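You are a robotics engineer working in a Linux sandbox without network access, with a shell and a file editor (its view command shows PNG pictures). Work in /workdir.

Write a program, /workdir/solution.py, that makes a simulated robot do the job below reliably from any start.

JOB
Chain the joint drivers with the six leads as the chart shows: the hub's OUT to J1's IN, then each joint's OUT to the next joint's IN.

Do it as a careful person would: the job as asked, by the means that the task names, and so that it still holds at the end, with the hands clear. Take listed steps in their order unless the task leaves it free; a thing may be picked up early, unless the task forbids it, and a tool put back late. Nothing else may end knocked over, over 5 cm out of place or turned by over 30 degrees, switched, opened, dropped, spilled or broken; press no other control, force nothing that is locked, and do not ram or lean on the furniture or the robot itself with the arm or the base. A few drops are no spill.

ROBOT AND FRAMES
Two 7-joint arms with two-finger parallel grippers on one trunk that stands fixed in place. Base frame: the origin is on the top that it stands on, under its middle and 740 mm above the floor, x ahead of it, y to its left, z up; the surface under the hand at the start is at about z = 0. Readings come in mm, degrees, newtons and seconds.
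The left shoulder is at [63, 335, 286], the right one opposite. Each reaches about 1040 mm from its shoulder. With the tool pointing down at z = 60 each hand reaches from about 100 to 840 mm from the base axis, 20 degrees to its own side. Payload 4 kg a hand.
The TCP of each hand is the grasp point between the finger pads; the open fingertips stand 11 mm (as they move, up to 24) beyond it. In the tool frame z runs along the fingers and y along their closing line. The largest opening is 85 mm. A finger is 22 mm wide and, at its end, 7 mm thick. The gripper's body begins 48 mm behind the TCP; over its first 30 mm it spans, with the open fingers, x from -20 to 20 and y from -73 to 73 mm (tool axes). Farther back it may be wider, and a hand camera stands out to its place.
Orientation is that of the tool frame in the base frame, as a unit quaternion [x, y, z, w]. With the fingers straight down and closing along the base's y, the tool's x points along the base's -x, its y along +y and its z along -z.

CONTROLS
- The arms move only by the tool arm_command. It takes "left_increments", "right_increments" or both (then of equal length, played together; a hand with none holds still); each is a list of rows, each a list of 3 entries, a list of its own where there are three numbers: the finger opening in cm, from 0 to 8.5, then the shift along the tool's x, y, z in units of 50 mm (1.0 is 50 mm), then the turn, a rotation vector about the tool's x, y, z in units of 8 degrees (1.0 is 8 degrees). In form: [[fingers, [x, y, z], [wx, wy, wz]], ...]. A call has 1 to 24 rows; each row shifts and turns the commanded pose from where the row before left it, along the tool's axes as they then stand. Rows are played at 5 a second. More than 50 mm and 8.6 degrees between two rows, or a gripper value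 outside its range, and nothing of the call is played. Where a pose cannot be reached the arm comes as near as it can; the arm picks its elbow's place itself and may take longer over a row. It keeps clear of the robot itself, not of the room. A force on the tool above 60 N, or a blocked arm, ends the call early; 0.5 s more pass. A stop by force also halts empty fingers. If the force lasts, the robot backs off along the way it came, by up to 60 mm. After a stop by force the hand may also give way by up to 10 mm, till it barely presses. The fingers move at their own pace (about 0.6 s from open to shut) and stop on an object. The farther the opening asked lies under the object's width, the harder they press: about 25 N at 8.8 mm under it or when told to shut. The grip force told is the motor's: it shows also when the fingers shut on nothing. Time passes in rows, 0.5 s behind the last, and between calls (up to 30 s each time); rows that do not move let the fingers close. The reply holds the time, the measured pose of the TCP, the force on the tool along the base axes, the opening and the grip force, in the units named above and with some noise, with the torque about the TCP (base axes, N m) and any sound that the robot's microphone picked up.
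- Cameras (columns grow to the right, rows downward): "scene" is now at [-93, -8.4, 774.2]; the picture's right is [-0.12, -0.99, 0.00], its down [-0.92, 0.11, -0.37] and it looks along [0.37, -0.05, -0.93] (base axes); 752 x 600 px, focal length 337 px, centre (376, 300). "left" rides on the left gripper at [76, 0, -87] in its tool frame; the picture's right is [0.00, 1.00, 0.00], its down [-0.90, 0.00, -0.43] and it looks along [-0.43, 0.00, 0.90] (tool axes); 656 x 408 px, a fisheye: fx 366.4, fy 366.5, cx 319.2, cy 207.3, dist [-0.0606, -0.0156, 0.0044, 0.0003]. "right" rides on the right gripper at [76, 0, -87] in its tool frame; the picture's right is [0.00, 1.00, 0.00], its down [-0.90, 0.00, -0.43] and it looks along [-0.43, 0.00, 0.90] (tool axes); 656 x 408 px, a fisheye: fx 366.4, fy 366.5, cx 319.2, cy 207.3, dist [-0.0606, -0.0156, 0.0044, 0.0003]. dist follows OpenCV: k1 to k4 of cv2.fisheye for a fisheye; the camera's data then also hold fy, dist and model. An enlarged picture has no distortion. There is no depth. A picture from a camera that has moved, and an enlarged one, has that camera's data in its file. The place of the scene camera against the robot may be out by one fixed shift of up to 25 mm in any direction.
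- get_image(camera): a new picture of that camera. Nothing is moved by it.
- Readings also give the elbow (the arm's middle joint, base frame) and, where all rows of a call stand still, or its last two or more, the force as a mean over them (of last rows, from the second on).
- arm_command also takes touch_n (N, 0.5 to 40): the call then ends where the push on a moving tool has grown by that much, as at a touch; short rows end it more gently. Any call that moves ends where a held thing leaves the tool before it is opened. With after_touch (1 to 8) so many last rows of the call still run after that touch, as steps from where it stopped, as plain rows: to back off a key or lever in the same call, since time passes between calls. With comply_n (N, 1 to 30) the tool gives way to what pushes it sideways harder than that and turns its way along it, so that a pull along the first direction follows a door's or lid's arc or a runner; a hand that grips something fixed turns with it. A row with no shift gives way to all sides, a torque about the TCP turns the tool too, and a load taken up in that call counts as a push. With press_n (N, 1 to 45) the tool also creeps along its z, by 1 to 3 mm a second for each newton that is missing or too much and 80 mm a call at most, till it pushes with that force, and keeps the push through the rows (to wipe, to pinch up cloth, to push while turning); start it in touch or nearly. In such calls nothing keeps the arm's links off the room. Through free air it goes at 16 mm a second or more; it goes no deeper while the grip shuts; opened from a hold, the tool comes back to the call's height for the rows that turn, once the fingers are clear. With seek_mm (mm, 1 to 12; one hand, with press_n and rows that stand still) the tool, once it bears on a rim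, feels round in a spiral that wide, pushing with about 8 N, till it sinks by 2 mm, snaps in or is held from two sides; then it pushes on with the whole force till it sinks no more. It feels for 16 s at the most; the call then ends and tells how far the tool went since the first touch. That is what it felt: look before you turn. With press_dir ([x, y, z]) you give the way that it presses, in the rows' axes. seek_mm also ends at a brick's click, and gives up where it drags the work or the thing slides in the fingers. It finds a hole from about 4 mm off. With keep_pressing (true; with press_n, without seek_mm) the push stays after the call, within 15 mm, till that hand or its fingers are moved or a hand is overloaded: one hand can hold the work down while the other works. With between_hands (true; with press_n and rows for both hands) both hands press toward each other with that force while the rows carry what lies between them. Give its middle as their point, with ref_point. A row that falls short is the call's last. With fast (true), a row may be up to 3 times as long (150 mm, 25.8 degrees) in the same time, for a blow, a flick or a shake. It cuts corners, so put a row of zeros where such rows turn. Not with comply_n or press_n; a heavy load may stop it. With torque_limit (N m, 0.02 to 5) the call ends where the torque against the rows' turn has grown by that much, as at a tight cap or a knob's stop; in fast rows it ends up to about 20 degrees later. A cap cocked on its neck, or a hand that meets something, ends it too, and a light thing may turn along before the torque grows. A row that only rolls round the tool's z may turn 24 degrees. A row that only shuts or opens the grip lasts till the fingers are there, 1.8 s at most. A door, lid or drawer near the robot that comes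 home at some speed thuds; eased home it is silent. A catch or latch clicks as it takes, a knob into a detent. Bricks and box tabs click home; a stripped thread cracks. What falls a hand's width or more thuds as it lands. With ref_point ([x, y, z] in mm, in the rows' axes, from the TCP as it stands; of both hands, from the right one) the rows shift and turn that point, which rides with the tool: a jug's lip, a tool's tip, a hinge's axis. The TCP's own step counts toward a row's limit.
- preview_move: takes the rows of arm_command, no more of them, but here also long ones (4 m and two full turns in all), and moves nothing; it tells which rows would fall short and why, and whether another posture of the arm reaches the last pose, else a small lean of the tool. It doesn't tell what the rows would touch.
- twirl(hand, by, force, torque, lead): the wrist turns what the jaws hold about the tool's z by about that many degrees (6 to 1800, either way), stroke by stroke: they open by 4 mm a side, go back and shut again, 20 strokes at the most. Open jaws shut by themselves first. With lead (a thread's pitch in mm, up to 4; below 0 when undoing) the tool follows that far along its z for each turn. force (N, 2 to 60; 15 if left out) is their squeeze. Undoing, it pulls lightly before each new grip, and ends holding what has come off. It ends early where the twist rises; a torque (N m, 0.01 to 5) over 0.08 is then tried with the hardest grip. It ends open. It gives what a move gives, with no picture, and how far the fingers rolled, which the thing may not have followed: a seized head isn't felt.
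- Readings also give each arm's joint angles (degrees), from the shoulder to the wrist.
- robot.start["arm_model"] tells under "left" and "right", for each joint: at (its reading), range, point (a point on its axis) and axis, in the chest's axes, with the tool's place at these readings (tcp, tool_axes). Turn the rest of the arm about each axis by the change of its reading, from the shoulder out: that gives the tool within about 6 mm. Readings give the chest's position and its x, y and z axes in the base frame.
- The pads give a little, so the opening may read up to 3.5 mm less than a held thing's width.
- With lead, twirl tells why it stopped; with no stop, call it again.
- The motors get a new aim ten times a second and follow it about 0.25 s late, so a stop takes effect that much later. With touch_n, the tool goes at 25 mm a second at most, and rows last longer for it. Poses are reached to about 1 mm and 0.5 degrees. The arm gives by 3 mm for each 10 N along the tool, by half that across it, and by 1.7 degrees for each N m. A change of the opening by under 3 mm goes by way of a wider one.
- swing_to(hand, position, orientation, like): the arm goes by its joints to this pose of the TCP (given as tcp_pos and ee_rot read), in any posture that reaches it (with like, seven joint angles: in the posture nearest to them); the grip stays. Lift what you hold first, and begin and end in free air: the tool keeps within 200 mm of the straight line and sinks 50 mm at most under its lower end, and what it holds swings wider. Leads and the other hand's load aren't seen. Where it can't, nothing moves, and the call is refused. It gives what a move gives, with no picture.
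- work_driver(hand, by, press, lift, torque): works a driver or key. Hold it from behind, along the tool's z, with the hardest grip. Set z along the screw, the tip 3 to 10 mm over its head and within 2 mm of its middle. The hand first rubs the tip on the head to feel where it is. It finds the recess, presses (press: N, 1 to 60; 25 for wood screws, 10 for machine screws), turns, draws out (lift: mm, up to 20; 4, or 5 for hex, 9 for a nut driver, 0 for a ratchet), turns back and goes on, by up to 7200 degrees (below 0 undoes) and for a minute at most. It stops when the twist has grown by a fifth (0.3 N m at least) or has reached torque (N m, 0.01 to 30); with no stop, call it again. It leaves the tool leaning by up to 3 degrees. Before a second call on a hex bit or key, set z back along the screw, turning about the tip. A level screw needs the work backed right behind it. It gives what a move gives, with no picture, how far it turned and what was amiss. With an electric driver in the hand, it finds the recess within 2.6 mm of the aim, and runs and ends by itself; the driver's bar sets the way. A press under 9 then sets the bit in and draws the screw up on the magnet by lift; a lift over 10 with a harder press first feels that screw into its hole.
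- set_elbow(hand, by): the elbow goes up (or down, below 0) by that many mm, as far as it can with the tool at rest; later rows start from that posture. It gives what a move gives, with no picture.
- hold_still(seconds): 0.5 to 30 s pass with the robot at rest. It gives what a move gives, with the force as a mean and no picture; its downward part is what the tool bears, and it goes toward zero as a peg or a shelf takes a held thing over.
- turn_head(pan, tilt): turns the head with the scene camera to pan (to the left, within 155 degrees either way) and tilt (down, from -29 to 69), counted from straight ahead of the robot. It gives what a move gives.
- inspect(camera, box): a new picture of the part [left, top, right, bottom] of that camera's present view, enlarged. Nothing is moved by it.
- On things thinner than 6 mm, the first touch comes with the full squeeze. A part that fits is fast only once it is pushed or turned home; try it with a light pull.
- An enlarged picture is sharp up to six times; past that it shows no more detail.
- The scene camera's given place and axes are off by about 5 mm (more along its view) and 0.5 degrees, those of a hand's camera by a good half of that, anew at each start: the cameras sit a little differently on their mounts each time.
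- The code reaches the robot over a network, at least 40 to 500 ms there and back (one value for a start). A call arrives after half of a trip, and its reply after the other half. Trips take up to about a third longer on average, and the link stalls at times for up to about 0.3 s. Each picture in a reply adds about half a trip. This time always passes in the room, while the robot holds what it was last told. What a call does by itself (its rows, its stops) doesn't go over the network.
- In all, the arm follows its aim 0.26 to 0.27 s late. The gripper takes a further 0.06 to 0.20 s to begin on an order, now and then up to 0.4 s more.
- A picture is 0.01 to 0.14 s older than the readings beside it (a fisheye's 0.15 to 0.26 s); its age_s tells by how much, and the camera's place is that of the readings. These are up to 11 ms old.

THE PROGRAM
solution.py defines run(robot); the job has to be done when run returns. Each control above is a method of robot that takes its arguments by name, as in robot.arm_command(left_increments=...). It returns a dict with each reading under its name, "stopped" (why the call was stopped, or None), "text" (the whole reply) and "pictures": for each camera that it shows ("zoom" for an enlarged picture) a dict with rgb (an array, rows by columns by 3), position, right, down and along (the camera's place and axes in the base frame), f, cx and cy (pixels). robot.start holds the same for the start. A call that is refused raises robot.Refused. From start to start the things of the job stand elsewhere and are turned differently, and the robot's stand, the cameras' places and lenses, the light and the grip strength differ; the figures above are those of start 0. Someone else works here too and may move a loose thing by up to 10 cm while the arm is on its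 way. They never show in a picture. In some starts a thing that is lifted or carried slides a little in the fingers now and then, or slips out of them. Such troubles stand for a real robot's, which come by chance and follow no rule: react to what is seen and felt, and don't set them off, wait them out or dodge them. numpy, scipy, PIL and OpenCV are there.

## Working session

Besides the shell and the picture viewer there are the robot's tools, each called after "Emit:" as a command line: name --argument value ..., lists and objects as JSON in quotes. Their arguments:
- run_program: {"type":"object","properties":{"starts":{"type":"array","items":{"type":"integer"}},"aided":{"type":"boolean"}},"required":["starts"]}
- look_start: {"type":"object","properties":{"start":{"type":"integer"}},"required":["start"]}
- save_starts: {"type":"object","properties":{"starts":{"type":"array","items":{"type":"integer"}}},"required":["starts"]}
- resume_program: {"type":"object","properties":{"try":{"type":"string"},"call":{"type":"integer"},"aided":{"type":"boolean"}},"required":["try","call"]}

Start 0 reads:
t: 0.0
left_tcp_pos: [543.6, -1.6, 286.3]
left_ee_rot: [-0.001, 1.0, 0.0, 0.0]
left_contact_force: [0.3, 0.1, -0.3]
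left_ft_torque: [0.03, 0.01, 0.02]
left_grip_width: 85.1
left_finger_force: 0.1
left_joint angles: [28.0, 41.3, -15.4, 51.3, 10.1, 88.4, 140.0]
left_elbow: [307.2, 205.6, 604.1]
right_tcp_pos: [425.2, -414.6, 358.9]
right_ee_rot: [-0.001, 1.0, 0.0, 0.001]
right_contact_force: [-0.3, -0.5, 0.0]
right_ft_torque: [0.0, 0.01, -0.03]
right_grip_width: 85.2
right_finger_force: 0.0
right_joint angles: [45.5, 18.2, 80.3, 89.4, -18.0, 87.5, -144.8]
right_elbow: [162.6, -238.3, 681.9]
chest position: [-0.1, 0.1, 285.8]
chest axes: [[1.0, 0.0004, 0.0], [-0.0004, 1.0, 0.0], [0.0, 0.0, 1.0]]
head pan, tilt: [-7.1, 68.0]
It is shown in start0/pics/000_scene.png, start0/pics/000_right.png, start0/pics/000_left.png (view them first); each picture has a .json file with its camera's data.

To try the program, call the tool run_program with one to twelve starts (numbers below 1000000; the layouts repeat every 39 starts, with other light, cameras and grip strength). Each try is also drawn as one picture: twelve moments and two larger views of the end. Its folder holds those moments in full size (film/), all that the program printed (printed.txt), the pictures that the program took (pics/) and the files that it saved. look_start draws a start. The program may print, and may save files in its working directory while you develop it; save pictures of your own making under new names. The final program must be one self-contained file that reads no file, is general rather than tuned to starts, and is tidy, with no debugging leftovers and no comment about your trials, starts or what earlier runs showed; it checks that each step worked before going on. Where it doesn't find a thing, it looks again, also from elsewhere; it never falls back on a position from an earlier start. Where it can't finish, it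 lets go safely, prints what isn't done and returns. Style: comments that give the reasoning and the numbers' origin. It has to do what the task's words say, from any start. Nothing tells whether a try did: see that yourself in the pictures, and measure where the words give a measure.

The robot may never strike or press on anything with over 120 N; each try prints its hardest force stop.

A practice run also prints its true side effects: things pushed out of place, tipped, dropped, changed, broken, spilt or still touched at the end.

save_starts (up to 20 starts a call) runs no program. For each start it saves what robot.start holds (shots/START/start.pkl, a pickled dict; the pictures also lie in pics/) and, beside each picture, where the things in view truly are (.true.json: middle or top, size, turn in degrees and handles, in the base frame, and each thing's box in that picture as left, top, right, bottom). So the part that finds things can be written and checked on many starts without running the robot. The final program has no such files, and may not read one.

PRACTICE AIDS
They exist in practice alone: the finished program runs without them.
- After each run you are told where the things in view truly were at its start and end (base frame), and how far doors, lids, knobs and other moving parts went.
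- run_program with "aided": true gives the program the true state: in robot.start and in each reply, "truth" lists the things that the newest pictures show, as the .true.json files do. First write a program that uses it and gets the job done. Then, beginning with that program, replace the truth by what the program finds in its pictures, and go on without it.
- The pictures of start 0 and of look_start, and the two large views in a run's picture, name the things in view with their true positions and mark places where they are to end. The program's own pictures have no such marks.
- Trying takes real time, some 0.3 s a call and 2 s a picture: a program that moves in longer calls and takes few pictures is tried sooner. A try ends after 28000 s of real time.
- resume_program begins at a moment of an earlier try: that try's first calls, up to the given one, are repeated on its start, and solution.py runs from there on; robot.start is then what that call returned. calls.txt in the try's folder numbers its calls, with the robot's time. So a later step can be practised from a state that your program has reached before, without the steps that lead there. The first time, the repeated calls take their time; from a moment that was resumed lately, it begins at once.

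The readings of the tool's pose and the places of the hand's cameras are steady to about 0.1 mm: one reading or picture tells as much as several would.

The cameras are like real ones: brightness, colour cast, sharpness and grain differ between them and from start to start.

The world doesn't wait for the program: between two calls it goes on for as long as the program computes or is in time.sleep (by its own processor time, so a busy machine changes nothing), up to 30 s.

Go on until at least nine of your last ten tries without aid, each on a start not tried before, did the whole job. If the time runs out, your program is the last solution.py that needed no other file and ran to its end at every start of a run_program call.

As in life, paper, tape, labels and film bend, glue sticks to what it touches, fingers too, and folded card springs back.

```bash
cd /workdir; ls -laR . | head -50; cat start0/pics/*.json; nproc; free -g; python3 -c "import cv2, scipy, numpy; print(cv2.__version__, scipy.__version__, numpy.__version__)"; pip list 2>/dev/null
```

```text
.:
total 16
drwxr-xr-x  4 agent agent 4096 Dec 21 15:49 .
drwxr-xr-x 22 root  root  4096 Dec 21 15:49 ..
drwxr-xr-x  2 agent agent 4096 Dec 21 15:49 pics
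drwxr-xr-x  3 agent agent 4096 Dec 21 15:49 start0

./pics:
total 8
drwxr-xr-x 2 agent agent 4096 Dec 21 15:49 .
drwxr-xr-x 4 agent agent 4096 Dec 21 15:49 ..

./start0:
total 12
drwxr-xr-x 3 agent agent 4096 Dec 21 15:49 .
drwxr-xr-x 4 agent agent 4096 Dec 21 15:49 ..
drwxr-xr-x 2 agent agent 4096 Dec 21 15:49 pics

./start0/pics:
total 1308
drwxr-xr-x 2 agent agent   4096 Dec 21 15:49 .
drwxr-xr-x 3 agent agent   4096 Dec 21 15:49 ..
-rw-r--r-- 1 agent agent    268 Jan  1  1970 000_left.json
-rw-r--r-- 1 agent agent 343862 Jan  1  1970 000_left.png
-rw-r--r-- 1 agent agent    270 Jan  1  1970 000_right.json
-rw-r--r-- 1 agent agent 348258 Jan  1  1970 000_right.png
-rw-r--r-- 1 agent agent    195 Jan  1  1970 000_scene.json
-rw-r--r-- 1 agent agent 621381 Jan  1  1970 000_scene.png
{"position": [466.8, -2.5, 372.8], "right": [-0.0009, 1.0, 0.0003], "down": [0.9024, 0.0007, 0.4309], "along": [0.4309, 0.0007, -0.9024], "f": 366.4, "cx": 319.2, "cy": 207.3, "fy": 366.5, "dist": [-0.0606, -0.0156, 0.0044, 0.0003], "model": "fisheye", "age_s": 0.213}{"position": [348.5, -413.8, 445.3], "right": [-0.001, 1.0, -0.0003], "down": [0.9021, 0.0011, 0.4316], "along": [0.4316, 0.0002, -0.9021], "f": 366.4, "cx": 319.2, "cy": 207.3, "fy": 366.5, "dist": [-0.0606, -0.0156, 0.0044, 0.0003], "model": "fisheye", "age_s": 0.174}{"position": [-93.0, -8.4, 774.2], "right": [-0.1239, -0.9923, 0.0], "down": [-0.9203, 0.1149, -0.3741], "along": [0.3712, -0.0463, -0.9274], "f": 337.0, "cx": 376.0, "cy": 300.0, "age_s": 0.097}2
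               total        used        free      shared  buff/cache   available
Mem:               3           0           3           0           0           3
Swap:              0           0           0
4.12.0 1.16.1 2.3.5
```

View /workdir/start0/pics/000_scene.png

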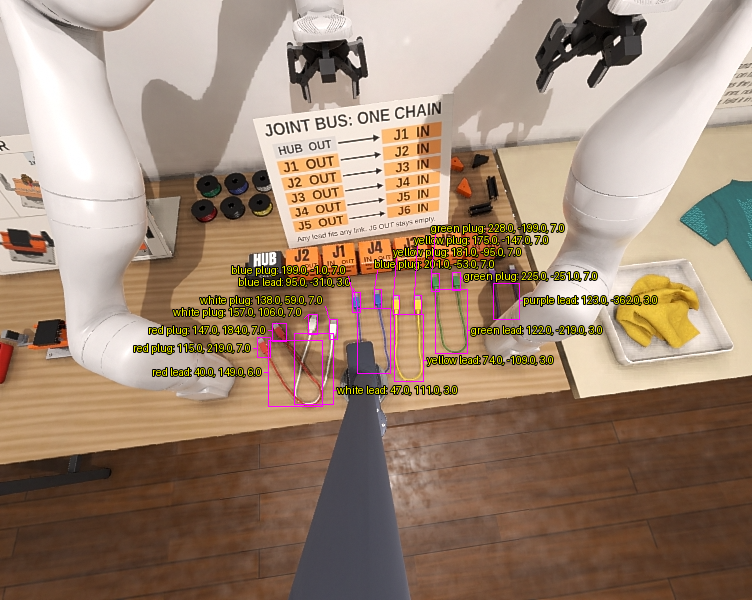

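View /workdir/start0/pics/000_left.png

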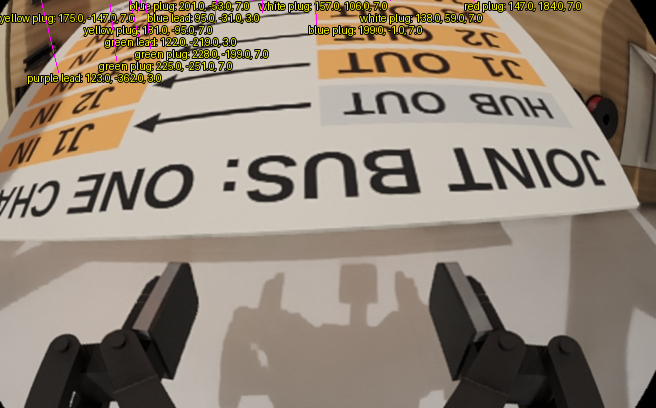

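View /workdir/start0/pics/000_right.png

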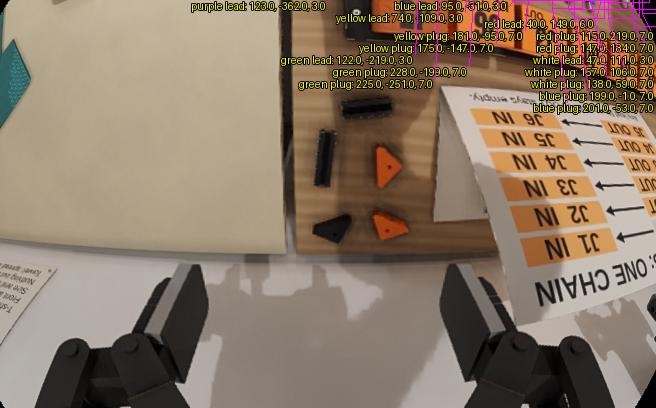

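Emit:
save_starts --starts '[0,1,2,3,4,5,6,7,8,9,10,11,12,13,14,15,16,17,18,19]'

```text
shots/0: start.pkl, pics/000_scene.true.json, pics/000_right.true.json, pics/000_left.true.json
shots/1: start.pkl, pics/000_scene.true.json, pics/000_right.true.json, pics/000_left.true.json
shots/2: start.pkl, pics/000_scene.true.json, pics/000_right.true.json, pics/000_left.true.json
shots/3: start.pkl, pics/000_scene.true.json, pics/000_right.true.json, pics/000_left.true.json
shots/4: start.pkl, pics/000_scene.true.json, pics/000_right.true.json, pics/000_left.true.json
shots/5: start.pkl, pics/000_scene.true.json, pics/000_right.true.json, pics/000_left.true.json
shots/6: start.pkl, pics/000_scene.true.json, pics/000_right.true.json, pics/000_left.true.json
shots/7: start.pkl, pics/000_scene.true.json, pics/000_right.true.json, pics/000_left.true.json
shots/8: start.pkl, pics/000_scene.true.json, pics/000_right.true.json, pics/000_left.true.json
shots/9: start.pkl, pics/000_scene.true.json, pics/000_right.true.json, pics/000_left.true.json
shots/10: start.pkl, pics/000_scene.true.json, pics/000_right.true.json, pics/000_left.true.json
shots/11: start.pkl, pics/000_scene.true.json, pics/000_right.true.json, pics/000_left.true.json
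shots/12: start.pkl, pics/000_scene.true.json, pics/000_right.true.json, pics/000_left.true.json
shots/13: start.pkl, pics/000_scene.true.json, pics/000_right.true.json, pics/000_left.true.json
shots/14: start.pkl, pics/000_scene.true.json, pics/000_right.true.json, pics/000_left.true.json
shots/15: start.pkl, pics/000_scene.true.json, pics/000_right.true.json, pics/000_left.true.json
shots/16: start.pkl, pics/000_scene.true.json, pics/000_right.true.json, pics/000_left.true.json
shots/17: start.pkl, pics/000_scene.true.json, pics/000_right.true.json, pics/000_left.true.json
shots/18: start.pkl, pics/000_scene.true.json, pics/000_right.true.json, pics/000_left.true.json
shots/19: start.pkl, pics/000_scene.true.json, pics/000_right.true.json, pics/000_left.true.json
```

Emit:
look_start --start 1

```text
t: 0.0
left_tcp_pos: [458.2, 38.4, 373.9]
left_ee_rot: [0.0, 1.0, 0.0, 0.0]
left_contact_force: [-0.1, -0.1, -0.7]
left_ft_torque: [0.03, 0.0, 0.01]
left_grip_width: 85.5
left_finger_force: 0.0
left_joint angles: [31.0, 25.7, -9.2, 61.3, 4.0, 93.2, 141.0]
left_elbow: [218.6, 241.5, 665.1]
right_tcp_pos: [376.3, -264.1, 335.1]
right_ee_rot: [0.0, 1.0, 0.0, 0.0]
right_contact_force: [0.4, -0.1, 0.0]
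right_ft_torque: [-0.03, 0.02, -0.02]
right_grip_width: 85.3
right_finger_force: 0.2
right_joint angles: [120.9, -31.6, 74.0, 100.9, 30.2, 88.9, 129.9]
right_elbow: [177.6, -510.1, 647.5]
chest position: [0.0, -0.1, 285.8]
chest axes: [[1.0, 0.0, 0.0], [0.0, 1.0, 0.0], [0.0, 0.0, 1.0]]
head pan, tilt: [-0.8, 70.4]
pictures: runs/002_start1/pics/000_scene.png, runs/002_start1/pics/000_right.png, runs/002_start1/pics/000_left.png
```

```bash
cd /workdir; cat shots/0/pics/000_scene.true.json; echo; python3 -c "
import pickle
s=pickle.load(open('shots/0/start.pkl','rb'))
for k,v in s.items():
    if k=='pictures':
        for c,p in v.items(): print(c,{a:(b.shape if a=='rgb' else b) for a,b in p.items()})
    else: print(k,':',v)
"
```

```text
{"time_s": 0.0, "things": [{"name": "red lead", "centre": [40.0, 149.0, 6.0], "corners": [[-24.0, 127.0, 6.0], [-5.0, 96.0, 6.0], [128.0, 173.0, 7.0], [95.0, 210.0, 7.0]], "top_z": 7.0, "box": [268, 340, 322, 406]}, {"name": "red plug", "centre": [115.0, 219.0, 7.0], "size": [15.0, 13.0, 48.0], "yaw": -66.0, "tilt": 90, "foot_top_z": [0.0, 13.0], "box": [257, 337, 270, 357]}, {"name": "red plug", "centre": [147.0, 184.0, 7.0], "size": [15.0, 13.0, 48.0], "yaw": -61.0, "tilt": 90, "foot_top_z": [0.0, 13.0], "box": [272, 323, 286, 341]}, {"name": "white lead", "centre": [47.0, 111.0, 3.0], "corners": [[-19.0, 110.0, 2.0], [117.0, 63.0, 7.0], [136.0, 112.0, 7.0], [-5.0, 150.0, 2.0]], "top_z": 7.0, "box": [294, 333, 333, 404]}, {"name": "white plug", "centre": [157.0, 106.0, 7.0], "size": [15.0, 13.0, 48.0], "yaw": -106.0, "tilt": 90, "foot_top_z": [0.0, 13.0], "box": [308, 314, 317, 334]}, {"name": "white plug", "centre": [138.0, 59.0, 7.0], "size": [15.0, 13.0, 48.0], "yaw": -99.0, "tilt": 90, "foot_top_z": [0.0, 13.0], "box": [329, 319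, 337, 339]}, {"name": "blue lead", "centre": [95.0, -31.0, 3.0], "corners": [[30.0, -12.0, 2.0], [29.0, -54.0, 2.0], [179.0, -54.0, 7.0], [177.0, -2.0, 7.0]], "top_z": 7.0, "box": [357, 308, 390, 373]}, {"name": "blue plug", "centre": [199.0, -1.0, 7.0], "size": [15.0, 13.0, 48.0], "yaw": -88.0, "tilt": 90, "foot_top_z": [0.0, 13.0], "box": [352, 292, 360, 312]}, {"name": "blue plug", "centre": [201.0, -53.0, 7.0], "size": [15.0, 13.0, 48.0], "yaw": -88.0, "tilt": 90, "foot_top_z": [0.0, 13.0], "box": [374, 289, 381, 308]}, {"name": "yellow lead", "centre": [74.0, -109.0, 3.0], "corners": [[7.0, -121.0, 2.0], [153.0, -144.0, 7.0], [159.0, -93.0, 7.0], [9.0, -85.0, 2.0]], "top_z": 7.0, "box": [394, 314, 423, 381]}, {"name": "yellow plug", "centre": [181.0, -95.0, 7.0], "size": [15.0, 13.0, 48.0], "yaw": -97.0, "tilt": 90, "foot_top_z": [0.0, 13.0], "box": [393, 295, 399, 314]}, {"name": "yellow plug", "centre": [175.0, -147.0, 7.0], "size": [15.0, 13.0, 48.0], "yaw": -97.0, "tilt": 90, "foot_top_z": [0.0, 13.0], "box": [414, 295, 421, 314]}, {"name": "green lead", "centre": [122.0, -219.0, 3.0], "corners": [[59.0, -238.0, 2.0], [203.0, -250.0, 7.0], [207.0, -198.0, 7.0], [60.0, -196.0, 2.0]], "top_z": 7.0, "box": [435, 289, 467, 353]}, {"name": "green plug", "centre": [228.0, -199.0, 7.0], "size": [15.0, 13.0, 48.0], "yaw": -94.0, "tilt": 90, "foot_top_z": [0.0, 13.0], "box": [431, 273, 439, 291]}, {"name": "green plug", "centre": [225.0, -251.0, 7.0], "size": [15.0, 13.0, 48.0], "yaw": -94.0, "tilt": 90, "foot_top_z": [0.0, 13.0], "box": [452, 272, 460, 290]}, {"name": "purple lead", "centre": [123.0, -362.0, 3.0], "corners": [[56.0, -377.0, 2.0], [204.0, -394.0, 7.0], [208.0, -342.0, 7.0], [58.0, -341.0, 2.0]], "top_z": 7.0, "box": [493, 283, 519, 319]}]}
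stopped : None
text : t: 0.0
left_tcp_pos: [543.6, -1.6, 286.3]
left_ee_rot: [-0.001, 1.0, 0.0, 0.0]
left_contact_force: [0.3, 0.1, -0.3]
left_ft_torque: [0.03, 0.01, 0.02]
left_grip_width: 85.1
left_finger_force: 0.1
left_joint angles: [28.0, 41.3, -15.4, 51.3, 10.1, 88.4, 140.0]
left_elbow: [307.2, 205.6, 604.1]
right_tcp_pos: [425.2, -414.6, 358.9]
right_ee_rot: [-0.001, 1.0, 0.0, 0.001]
right_contact_force: [-0.3, -0.5, 0.0]
right_ft_torque: [0.0, 0.01, -0.03]
right_grip_width: 85.2
right_finger_force: 0.0
right_joint angles: [45.5, 18.2, 80.3, 89.4, -18.0, 87.5, -144.8]
right_elbow: [162.6, -238.3, 681.9]
chest position: [-0.1, 0.1, 285.8]
chest axes: [[1.0, 0.0004, 0.0], [-0.0004, 1.0, 0.0], [0.0, 0.0, 1.0]]
head pan, tilt: [-7.1, 68.0]
t : 0.0
left_tcp_pos : [543.6, -1.6, 286.3]
left_ee_rot : [-0.001, 1.0, 0.0, 0.0]
left_contact_force : [0.3, 0.1, -0.3]
left_ft_torque : [0.03, 0.01, 0.02]
left_grip_width : 85.1
left_finger_force : 0.1
left_joint angles : [28.0, 41.3, -15.4, 51.3, 10.1, 88.4, 140.0]
left_elbow : [307.2, 205.6, 604.1]
right_tcp_pos : [425.2, -414.6, 358.9]
right_ee_rot : [-0.001, 1.0, 0.0, 0.001]
right_contact_force : [-0.3, -0.5, 0.0]
right_ft_torque : [0.0, 0.01, -0.03]
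right_grip_width : 85.2
right_finger_force : 0.0
right_joint angles : [45.5, 18.2, 80.3, 89.4, -18.0, 87.5, -144.8]
right_elbow : [162.6, -238.3, 681.9]
chest position : [-0.1, 0.1, 285.8]
chest axes : [[1.0, 0.0004, 0.0], [-0.0004, 1.0, 0.0], [0.0, 0.0, 1.0]]
head pan, tilt : [-7.1, 68.0]
scene {'position': array([-93. ,  -8.4, 774.2]), 'right': array([-0.1239, -0.9923,  0.    ]), 'down': array([-0.9203,  0.1149, -0.3741]), 'along': array([ 0.3712, -0.0463, -0.9274]), 'f': 337.0, 'cx': 376.0, 'cy': 300.0, 'age_s': 0.097, 'rgb': (600, 752, 3)}
right {'position': array([ 348.5, -413.8,  445.3]), 'right': array([-1.e-03,  1.e+00, -3.e-04]), 'down': array([0.9021, 0.0011, 0.4316]), 'along': array([ 4.316e-01,  2.000e-04, -9.021e-01]), 'f': 366.4, 'cx': 319.2, 'cy': 207.3, 'fy': 366.5, 'dist': array([-0.0606, -0.0156,  0.0044,  0.0003]), 'model': 'fisheye', 'age_s': 0.174, 'rgb': (408, 656, 3)}
left {'position': array([466.8,  -2.5, 372.8]), 'right': array([-9.e-04,  1.e+00,  3.e-04]), 'down': array([9.024e-01, 7.000e-04, 4.309e-01]), 'along': array([ 4.309e-01,  7.000e-04, -9.024e-01]), 'f': 366.4, 'cx': 319.2, 'cy': 207.3, 'fy': 366.5, 'dist': array([-0.0606, -0.0156,  0.0044,  0.0003]), 'model': 'fisheye', 'age_s': 0.213, 'rgb': (408, 656, 3)}
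arm_model : {'left': {'at': [28.02, 41.32, -15.37, 51.28, 10.08, 88.44, 140.01], 'range': [[-175.0, 175.0], [-126.0, 126.0], [-175.0, 175.0], [2.0, 145.0], [-175.0, 175.0], [-117.0, 117.0], [-175.0, 175.0]], 'point': [[60.0, 330.0, -128.3], [62.5, 334.7, 0.0], [188.1, 275.1, 158.0], [306.8, 205.0, 317.2], [462.4, 66.4, 312.6], [543.5, -1.8, 309.8], [543.4, -1.9, 142.3]], 'axis': [[0.0, 0.0, -1.0], [0.4698, 0.8828, 0.0], [0.5829, -0.3102, 0.751], [0.6287, 0.7577, -0.175], [0.7662, -0.642, -0.027], [0.6423, 0.7665, 0.0], [0.0002, -0.0001, -1.0]], 'slides': [False, False, False, False, False, False, False], 'tcp': [543.4, -2.0, 0.3], 'tool_axes': [[-1.0, -0.0005, -0.0002], [-0.0005, 1.0, -0.0002], [0.0002, -0.0001, -1.0]]}, 'right': {'at': [45.5, 18.23, 80.33, 89.37, -17.98, 87.52, -144.84], 'range': [[-175.0, 175.0], [-126.0, 126.0], [-175.0, 175.0], [2.0, 145.0], [-175.0, 175.0], [-117.0, 117.0], [-175.0, 175.0]], 'point': [[60.0, -330.0, -128.3], [63.8, -333.8, 0.0], [114.5, -291.3, 199.9], [164.1, -239.4, 397.7], [337.8, -354.1, 387.0], [424.5, -414.9, 382.5], [424.8, -414.8, 215.1]], 'axis': [[0.0, 0.0, 1.0], [-0.7132, 0.701, 0.0], [-0.2193, -0.2231, -0.9498], [0.5365, 0.7856, -0.3084], [-0.8173, 0.5747, 0.0421], [0.5752, 0.818, 0.0], [-0.001, 0.0007, 1.0]], 'slides': [False, False, False, False, False, False, False], 'tcp': [424.9, -414.9, 73.0], 'tool_axes': [[-1.0, -0.0008, -0.001], [-0.0008, 1.0, -0.0007], [0.001, -0.0007, -1.0]]}}
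```

Emit:
save_starts --starts '[20,21,22,23,24,25,26,27,28,29,30,31,32,33,34,35,36,37,38]'

```text
shots/20: start.pkl, pics/000_scene.true.json, pics/000_right.true.json, pics/000_left.true.json
shots/21: start.pkl, pics/000_scene.true.json, pics/000_right.true.json, pics/000_left.true.json
shots/22: start.pkl, pics/000_scene.true.json, pics/000_right.true.json, pics/000_left.true.json
shots/23: start.pkl, pics/000_scene.true.json, pics/000_right.true.json, pics/000_left.true.json
shots/24: start.pkl, pics/000_scene.true.json, pics/000_right.true.json, pics/000_left.true.json
shots/25: start.pkl, pics/000_scene.true.json, pics/000_right.true.json, pics/000_left.true.json
shots/26: start.pkl, pics/000_scene.true.json, pics/000_right.true.json, pics/000_left.true.json
shots/27: start.pkl, pics/000_scene.true.json, pics/000_right.true.json, pics/000_left.true.json
shots/28: start.pkl, pics/000_scene.true.json, pics/000_right.true.json, pics/000_left.true.json
shots/29: start.pkl, pics/000_scene.true.json, pics/000_right.true.json, pics/000_left.true.json
shots/30: start.pkl, pics/000_scene.true.json, pics/000_right.true.json, pics/000_left.true.json
shots/31: start.pkl, pics/000_scene.true.json, pics/000_right.true.json, pics/000_left.true.json
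shots/32: start.pkl, pics/000_scene.true.json, pics/000_right.true.json, pics/000_left.true.json
shots/33: start.pkl, pics/000_scene.true.json, pics/000_right.true.json, pics/000_left.true.json
shots/34: start.pkl, pics/000_scene.true.json, pics/000_right.true.json, pics/000_left.true.json
shots/35: start.pkl, pics/000_scene.true.json, pics/000_right.true.json, pics/000_left.true.json
shots/36: start.pkl, pics/000_scene.true.json, pics/000_right.true.json, pics/000_left.true.json
shots/37: start.pkl, pics/000_scene.true.json, pics/000_right.true.json, pics/000_left.true.json
shots/38: start.pkl, pics/000_scene.true.json, pics/000_right.true.json, pics/000_left.true.json
```

View /workdir/shots/1/pics/000_scene.png

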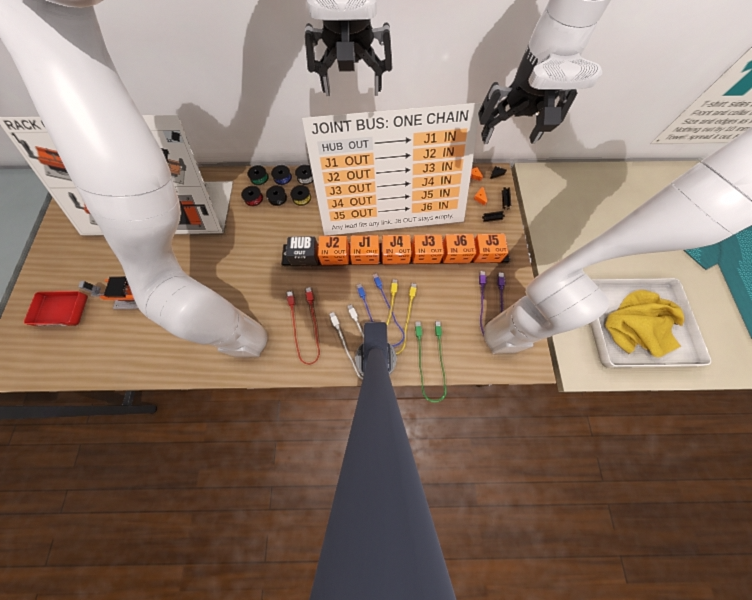

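```bash
cd /workdir; mkdir -p tmp; cat > tmp/mont.py <<'E'
import cv2, numpy as np
for g in range(4):
    ims=[]
    for s in range(g*12,min(39,g*12+12)):
        im=cv2.imread(f'shots/{s}/pics/000_scene.png')[150:450,200:600]
        im=cv2.resize(im,None,fx=1.5,fy=1.5,interpolation=cv2.INTER_CUBIC)
        cv2.putText(im,str(s),(5,25),0,1,(0,0,255),2)
        ims.append(im)
    while len(ims)%3: ims.append(ims[0]*0)
    cv2.imwrite(f'tmp/m{g}.jpg',np.vstack([np.hstack(ims[i:i+3]) for i in range(0,len(ims),3)]))
E
python3 tmp/mont.py; python3 - <<'E'
import json,pickle
names=set()
for s in range(39):
    st=pickle.load(open(f'/workdir/shots/{s}/start.pkl','rb'))
    T={}
    for c in ['scene','left','right']:
        t=json.load(open(f'/workdir/shots/{s}/pics/000_{c}.true.json'))
        for th in t['things']:
            names.add(th['name'])
            if 'plug' in th['name']: T[(th['name'][:3],tuple(th['centre']))]=th['yaw']
    print(s,st['head pan, tilt'],' '.join(f"{k[0]}({k[1][0]:.0f},{k[1][1]:.0f},{k[1][2]:.0f}|{v+90:.0f})" for k,v in T.items()))
print(names)
E
```

```text
0 [-7.1, 68.0] red(115,219,7|24) red(147,184,7|29) whi(157,106,7|-16) whi(138,59,7|-9) blu(199,-1,7|2) blu(201,-53,7|2) yel(181,-95,7|-7) yel(175,-147,7|-7) gre(228,-199,7|-4) gre(225,-251,7|-4)
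1 [-0.8, 70.4] red(166,230,7|12) red(177,179,7|12) whi(106,108,7|24) whi(127,60,7|24) blu(187,38,7|19) blu(217,-8,7|21) yel(199,-53,7|-8) yel(186,-104,7|-13) gre(76,-113,7|1) gre(76,-165,7|1)
2 [-18.1, 68.8] red(152,248,7|-21) red(133,199,7|-21) whi(177,132,7|18) whi(188,83,7|16) blu(213,17,7|-21) blu(189,-29,7|-18) yel(164,-77,7|-1) yel(163,-129,7|-1) gre(177,-185,7|7) gre(183,-237,7|7)
3 [-10.9, 61.6] red(202,214,7|3) red(205,162,7|3) whi(109,110,7|28) whi(133,64,7|28) blu(224,26,7|-18) blu(208,-23,7|-18) yel(158,-71,7|7) yel(165,-123,7|7) gre(159,-194,7|9) gre(157,-243,7|8)
4 [5.4, 68.8] red(160,273,7|-23) red(139,225,7|-23) whi(119,176,7|-14) whi(107,125,7|-14) blu(147,69,7|19) blu(164,20,7|19) yel(108,-21,7|3) yel(107,-73,7|1) gre(158,-147,7|5) gre(163,-199,7|5)
5 [14.3, 66.1] red(104,228,7|21) red(122,180,7|21) whi(163,116,7|-4) whi(160,64,7|-4) blu(180,6,7|-38) blu(148,-34,7|-37) yel(204,-91,7|-19) yel(187,-140,7|-19) gre(99,-105,7|-1) gre(98,-157,7|-1)
6 [-18.3, 66.7] red(174,244,7|6) red(180,192,7|6) whi(110,118,7|19) whi(126,64,7|23) blu(221,39,7|-3) blu(215,-12,7|-8) yel(127,-58,7|6) yel(133,-109,7|6) gre(138,-196,7|28) gre(163,-242,7|28)
7 [17.1, 68.8] red(165,244,7|-7) red(158,192,7|-7) whi(150,109,7|0) whi(150,57,7|0) blu(157,-1,7|0) blu(158,-53,7|0) yel(201,-91,7|-5) yel(197,-142,7|-5) gre(88,-116,7|-20) gre(68,-165,7|-19)
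8 [3.7, 68.8] red(156,259,7|19) red(173,210,7|19) whi(54,154,7|7) whi(60,102,7|7) blu(92,61,7|6) blu(97,9,7|6) yel(108,-29,7|17) yel(147,-74,7|18) gre(133,-152,7|-18) gre(118,-189,7|-17)
9 [-4.3, 68.8] red(22,195,7|-3) red(19,143,7|-4) whi(135,165,7|3) whi(138,113,7|3) blu(146,74,7|11) blu(156,23,7|8) yel(135,-14,7|-3) yel(135,-66,7|0) gre(151,-145,7|-12) gre(139,-196,7|-12)
10 [-15.5, 68.8] red(120,254,7|-1) red(120,202,7|-1) whi(69,118,7|24) whi(90,71,7|24) blu(175,66,7|-3) blu(173,14,7|-3) yel(176,-83,7|-26) yel(153,-130,7|-26) gre(93,-182,7|-12) gre(83,-233,7|-12)
11 [-13.8, 65.7] red(216,279,7|9) red(224,227,7|9) whi(202,146,7|-9) whi(194,95,7|-9) blu(172,20,7|-15) blu(159,-30,7|-15) yel(160,-89,7|-29) yel(135,-134,7|-28) gre(123,-190,7|-9) gre(115,-241,7|-9)
12 [-12.3, 67.5] red(193,316,7|12) red(203,266,7|12) whi(173,170,7|27) whi(194,123,7|22) blu(150,43,7|-1) blu(160,3,7|5) yel(153,-38,7|-8) yel(146,-89,7|-8) gre(154,-144,7|-2) gre(152,-196,7|-2)
13 [11.3, 68.8] red(140,268,7|-19) red(123,219,7|-19) whi(141,173,7|11) whi(150,121,7|11) blu(87,63,7|-3) blu(84,11,7|-3) yel(154,9,7|5) yel(158,-43,7|5) gre(142,-122,7|27) gre(165,-169,7|26)
14 [-7.0, 64.3] red(206,269,7|-12) red(195,218,7|-12) whi(194,174,7|-9) whi(186,123,7|-9) blu(193,72,7|9) blu(193,23,7|12) yel(143,-27,7|-13) yel(136,-76,7|-14) gre(222,-117,7|-24) gre(201,-165,7|-24)
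15 [-7.3, 68.4] red(124,205,7|28) red(149,159,7|28) whi(114,49,7|-1) whi(113,-4,7|-2) blu(180,12,7|5) blu(186,-35,7|1) yel(183,-80,7|-15) yel(160,-126,7|-21) gre(168,-202,7|0) gre(169,-254,7|0)
16 [-17.9, 68.8] red(171,220,7|18) red(187,170,7|18) whi(119,112,7|-2) whi(117,60,7|-2) blu(181,13,7|-29) blu(156,-32,7|-29) yel(170,-94,7|1) yel(171,-146,7|1) gre(132,-186,7|-13) gre(122,-238,7|-9)
17 [-22.7, 68.8] red(204,213,7|-30) red(178,168,7|-30) whi(130,112,7|-10) whi(120,61,7|-10) blu(196,54,7|6) blu(202,3,7|6) yel(202,-100,7|4) yel(201,-145,7|4) gre(158,-193,7|-20) gre(154,-240,7|-12)
18 [8.3, 68.7] red(186,259,7|-20) red(168,210,7|-20) whi(134,122,7|-17) whi(119,72,7|-17) blu(223,4,7|-1) blu(221,-48,7|-4) yel(138,-108,7|-25) yel(129,-126,7|-21) gre(214,-146,7|-15) gre(200,-196,7|-15)
19 [-4.4, 63.1] red(142,242,7|35) red(183,198,7|37) whi(219,119,7|-27) whi(196,71,7|-23) blu(176,18,7|-6) blu(170,-34,7|-6) yel(172,-89,7|-15) yel(159,-139,7|-15) gre(173,-195,7|18) gre(189,-244,7|18)
20 [-2.7, 68.0] red(89,208,7|24) red(111,161,7|24) whi(189,130,7|-14) whi(176,80,7|-14) blu(229,39,7|-5) blu(224,-13,7|-5) yel(162,-80,7|13) yel(166,-127,7|13) gre(159,-177,7|-9) gre(159,-225,7|-8)
21 [-7.3, 63.1] red(132,221,7|36) red(162,179,7|36) whi(88,65,7|-5) whi(84,14,7|-5) blu(106,-31,7|37) blu(136,-73,7|32) yel(173,-137,7|4) yel(168,-186,7|-1) gre(168,-233,7|-3) gre(161,-284,7|-8)
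22 [16.4, 68.8] red(138,294,7|-5) red(134,243,7|-5) whi(145,177,7|17) whi(160,127,7|17) blu(214,66,7|1) blu(211,14,7|-6) yel(142,-27,7|-2) yel(146,-75,7|-6) gre(231,-108,7|-2) gre(229,-159,7|-5)
23 [-7.3, 68.8] red(224,216,7|-19) red(206,167,7|-19) whi(168,128,7|4) whi(172,76,7|4) blu(198,2,7|10) blu(207,-49,7|9) yel(134,-66,7|27) yel(154,-113,7|24) gre(211,-187,7|13) gre(223,-237,7|13)
24 [-16.8, 68.3] red(150,246,7|-17) red(135,196,7|-17) whi(208,117,7|-17) whi(193,68,7|-17) blu(167,7,7|-4) blu(164,-45,7|-4) yel(174,-95,7|-12) yel(163,-146,7|-12) gre(197,-200,7|1) gre(198,-252,7|1)
25 [-0.3, 70.2] red(160,228,7|-29) red(135,182,7|-29) whi(222,125,7|-12) whi(211,74,7|-12) blu(189,2,7|2) blu(191,-50,7|2) yel(222,-82,7|0) yel(222,-134,7|0) gre(212,-186,7|9) gre(220,-238,7|9)
26 [13.5, 68.8] red(107,259,7|-14) red(94,209,7|-14) whi(142,155,7|15) whi(155,105,7|15) blu(146,63,7|2) blu(144,11,7|-1) yel(115,-38,7|-24) yel(103,-84,7|-23) gre(125,-129,7|8) gre(132,-181,7|8)
27 [-27.3, 68.8] red(98,172,7|28) red(129,113,7|24) whi(135,48,7|-17) whi(111,0,7|-16) blu(224,23,7|-31) blu(197,-21,7|-31) yel(217,-107,7|11) yel(228,-158,7|11) gre(202,-210,7|10) gre(212,-261,7|10)
28 [2.4, 68.8] red(177,269,7|8) red(184,218,7|8) whi(163,113,7|26) whi(182,65,7|25) blu(188,9,7|5) blu(193,-35,7|7) yel(210,-95,7|15) yel(224,-145,7|15) gre(133,-176,7|-12) gre(123,-227,7|-12)
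29 [-18.0, 68.8] red(110,221,7|33) red(138,177,7|33) whi(139,116,7|13) whi(150,65,7|13) blu(215,27,7|-4) blu(211,-25,7|-8) yel(213,-84,7|-23) yel(187,-129,7|-26) gre(98,-118,7|-8) gre(91,-169,7|-8)
30 [8.7, 68.8] red(196,263,7|-16) red(182,213,7|-16) whi(210,164,7|-11) whi(200,113,7|-11) blu(189,57,7|13) blu(201,7,7|13) yel(137,-59,7|-2) yel(135,-110,7|-2) gre(127,-193,7|-13) gre(115,-243,7|-13)
31 [-11.4, 68.8] red(184,204,7|15) red(197,174,7|26) whi(209,104,7|-22) whi(186,61,7|-20) blu(198,12,7|8) blu(205,-40,7|7) yel(209,-98,7|-26) yel(140,-157,7|-44) gre(123,-203,8|217) gre(132,-232,7|182)
32 [-13.0, 65.4] red(181,226,7|25) red(203,179,7|25) whi(204,113,7|17) whi(219,64,7|17) blu(139,18,7|8) blu(146,-34,7|8) yel(137,-94,7|-1) yel(136,-146,7|-1) gre(202,-151,7|3) gre(205,-203,7|3)
33 [-7.9, 68.8] red(193,225,7|15) red(207,174,7|15) whi(109,52,7|5) whi(114,1,7|5) blu(214,94,7|-13) blu(203,44,7|-13) yel(213,-33,7|-21) yel(195,-82,7|-21) gre(128,-168,7|-12) gre(117,-219,7|-13)
34 [-7.0, 70.7] red(167,209,7|-19) red(150,160,7|-19) whi(113,98,7|-6) whi(109,44,7|-3) blu(221,46,7|-19) blu(203,-3,7|-19) yel(186,-72,7|-3) yel(183,-124,7|-3) gre(151,-179,7|4) gre(132,-227,7|5)
35 [-0.7, 62.7] red(135,217,7|-12) red(125,166,7|-12) whi(110,114,7|17) whi(126,64,7|17) blu(84,11,7|10) blu(94,-40,7|10) yel(180,-47,7|-6) yel(175,-98,7|-6) gre(145,-161,7|-21) gre(126,-210,7|-21)
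36 [-1.3, 68.8] red(170,208,7|3) red(173,156,7|3) whi(102,43,7|16) whi(116,-8,7|18) blu(184,28,7|16) blu(198,-22,7|16) yel(179,-97,7|3) yel(182,-149,7|2) gre(117,-163,7|4) gre(120,-214,7|3)
37 [-7.3, 63.1] red(114,221,7|39) red(142,181,7|39) whi(150,123,7|-18) whi(137,70,7|-16) blu(158,2,7|-17) blu(143,-47,7|-17) yel(208,-79,7|-5) yel(203,-130,7|-5) gre(202,-169,7|11) gre(213,-220,7|11)
38 [-7.8, 67.7] red(174,257,7|2) red(176,205,7|2) whi(129,110,7|-31) whi(102,65,7|-31) blu(190,35,7|13) blu(202,-15,7|13) yel(157,-61,7|5) yel(159,-115,7|1) gre(217,-160,7|-22) gre(203,-211,7|-18)
{'blue lead', 'blue plug', 'white lead', 'green plug', 'green lead', 'white plug', 'purple lead', 'yellow plug', 'red lead', 'yellow lead', 'red plug'}
```

View /workdir/tmp/m0.jpg

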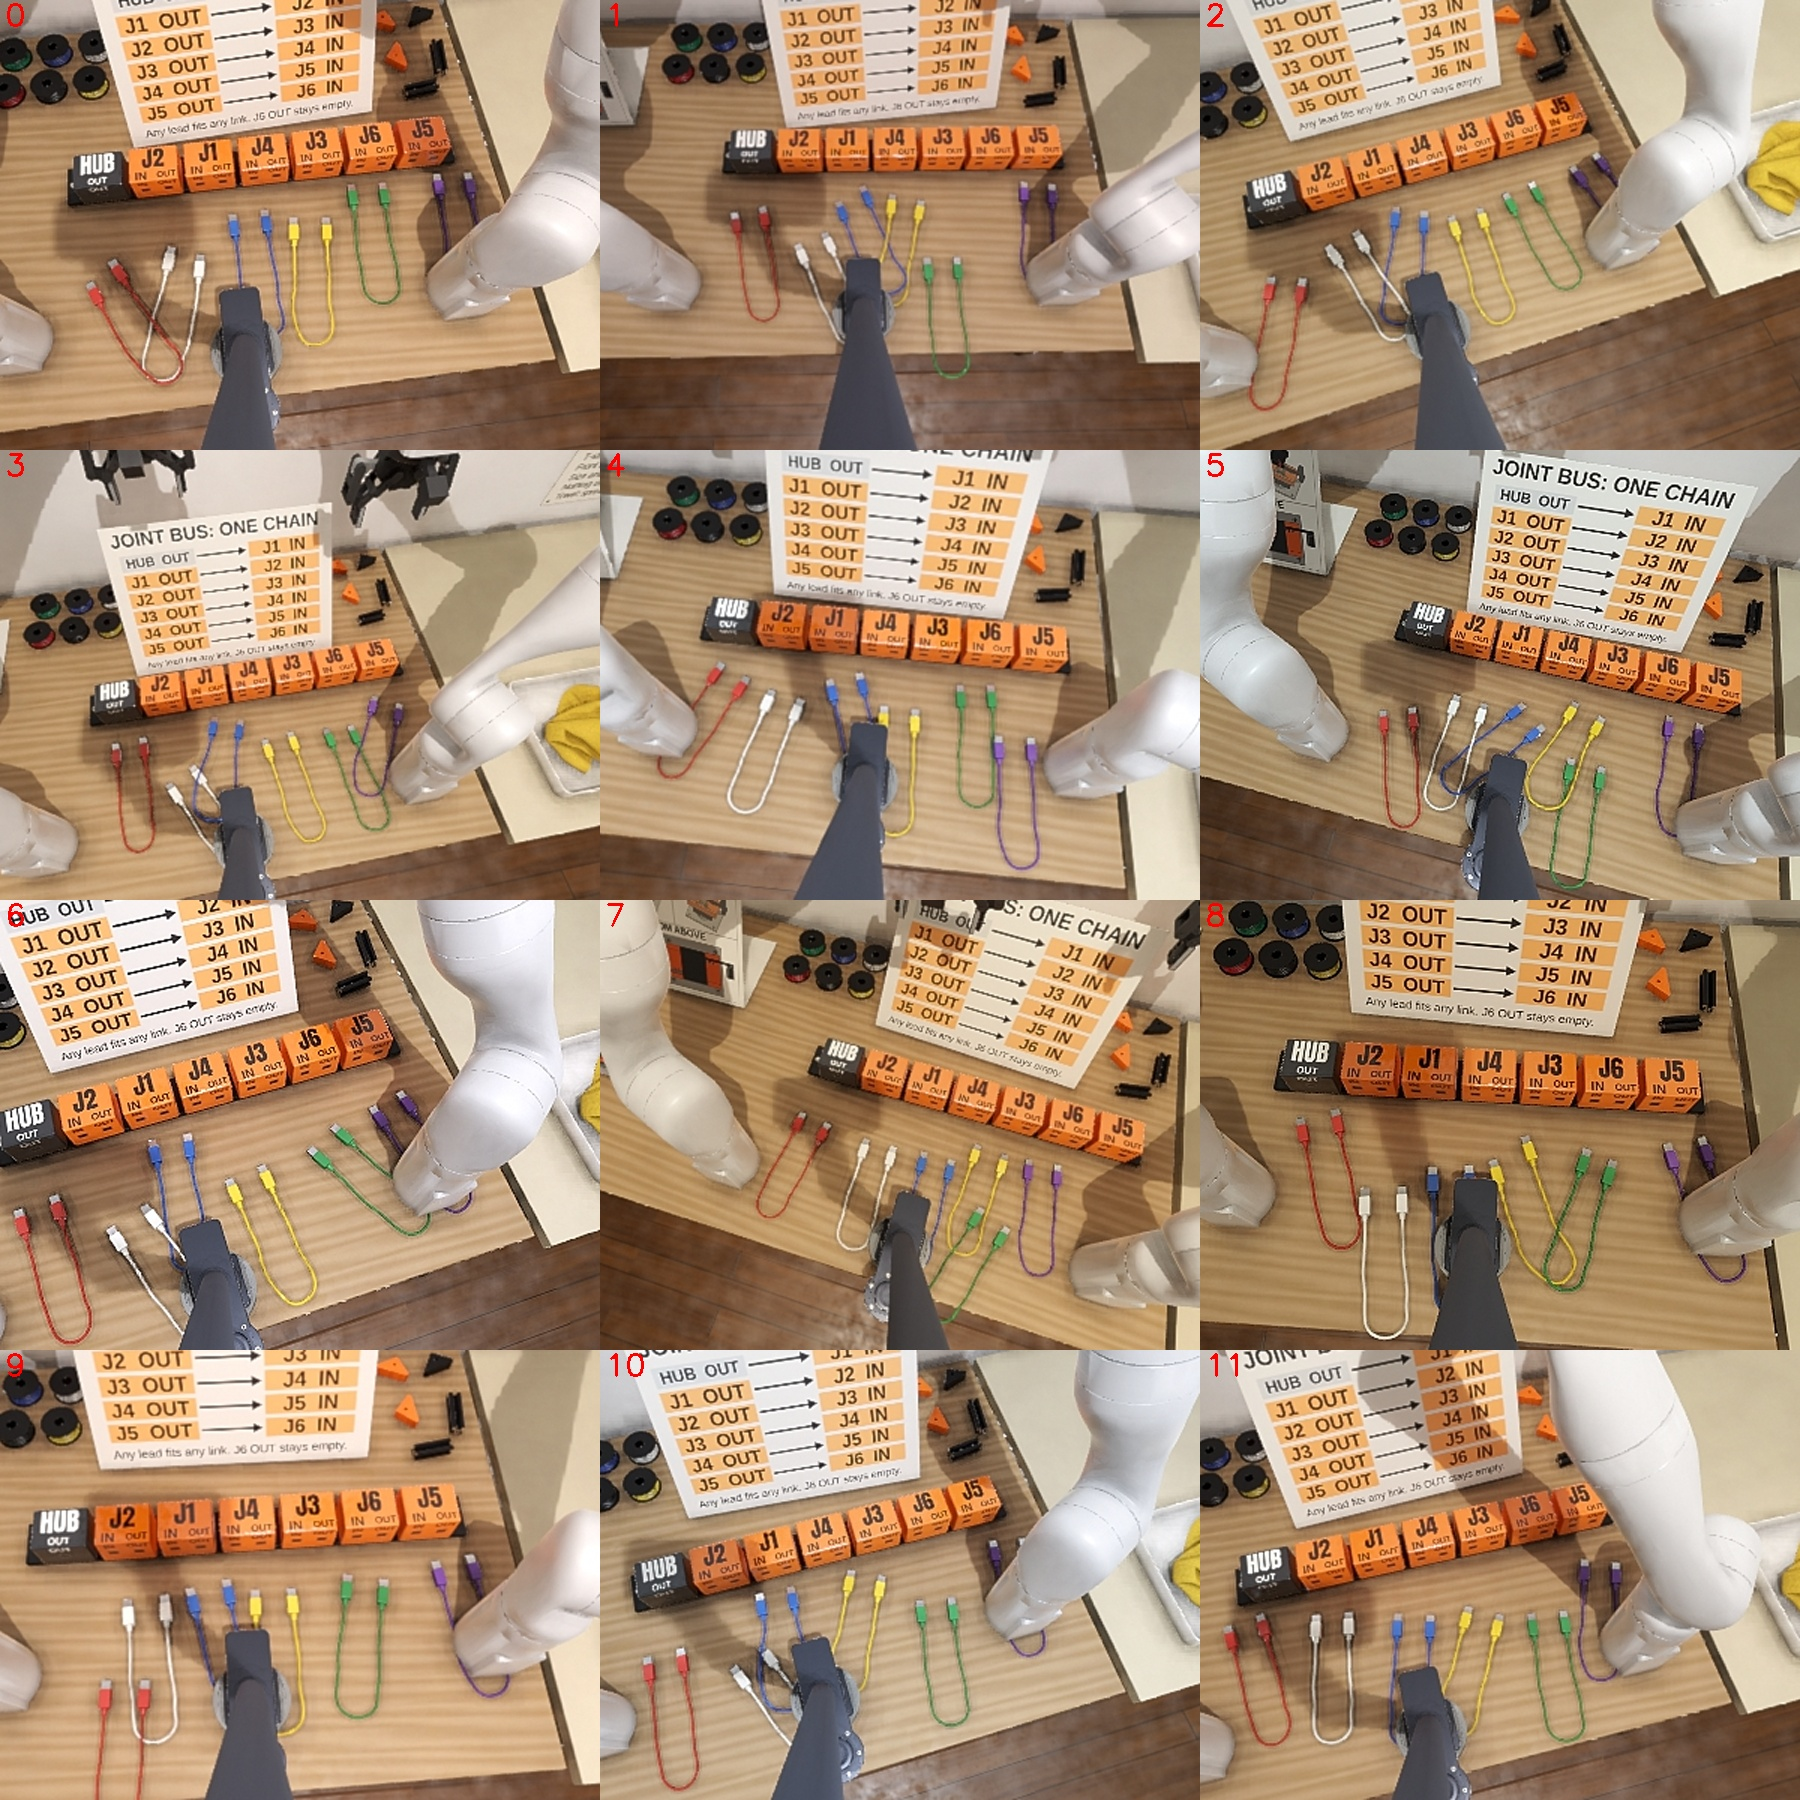

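```bash
cd /workdir; cat > tmp/mont.py <<'E'
import cv2, numpy as np
ims=[]
for s in range(12,39):
    im=cv2.imread(f'shots/{s}/pics/000_scene.png')[170:430,210:590]
    cv2.putText(im,str(s),(5,25),0,1,(0,0,255),2)
    ims.append(im)
while len(ims)%5: ims.append(ims[0]*0)
cv2.imwrite(f'tmp/m1.jpg',np.vstack([np.hstack(ims[i:i+5]) for i in range(0,len(ims),5)]))
E
python3 tmp/mont.py
```

```text
(no output)
```

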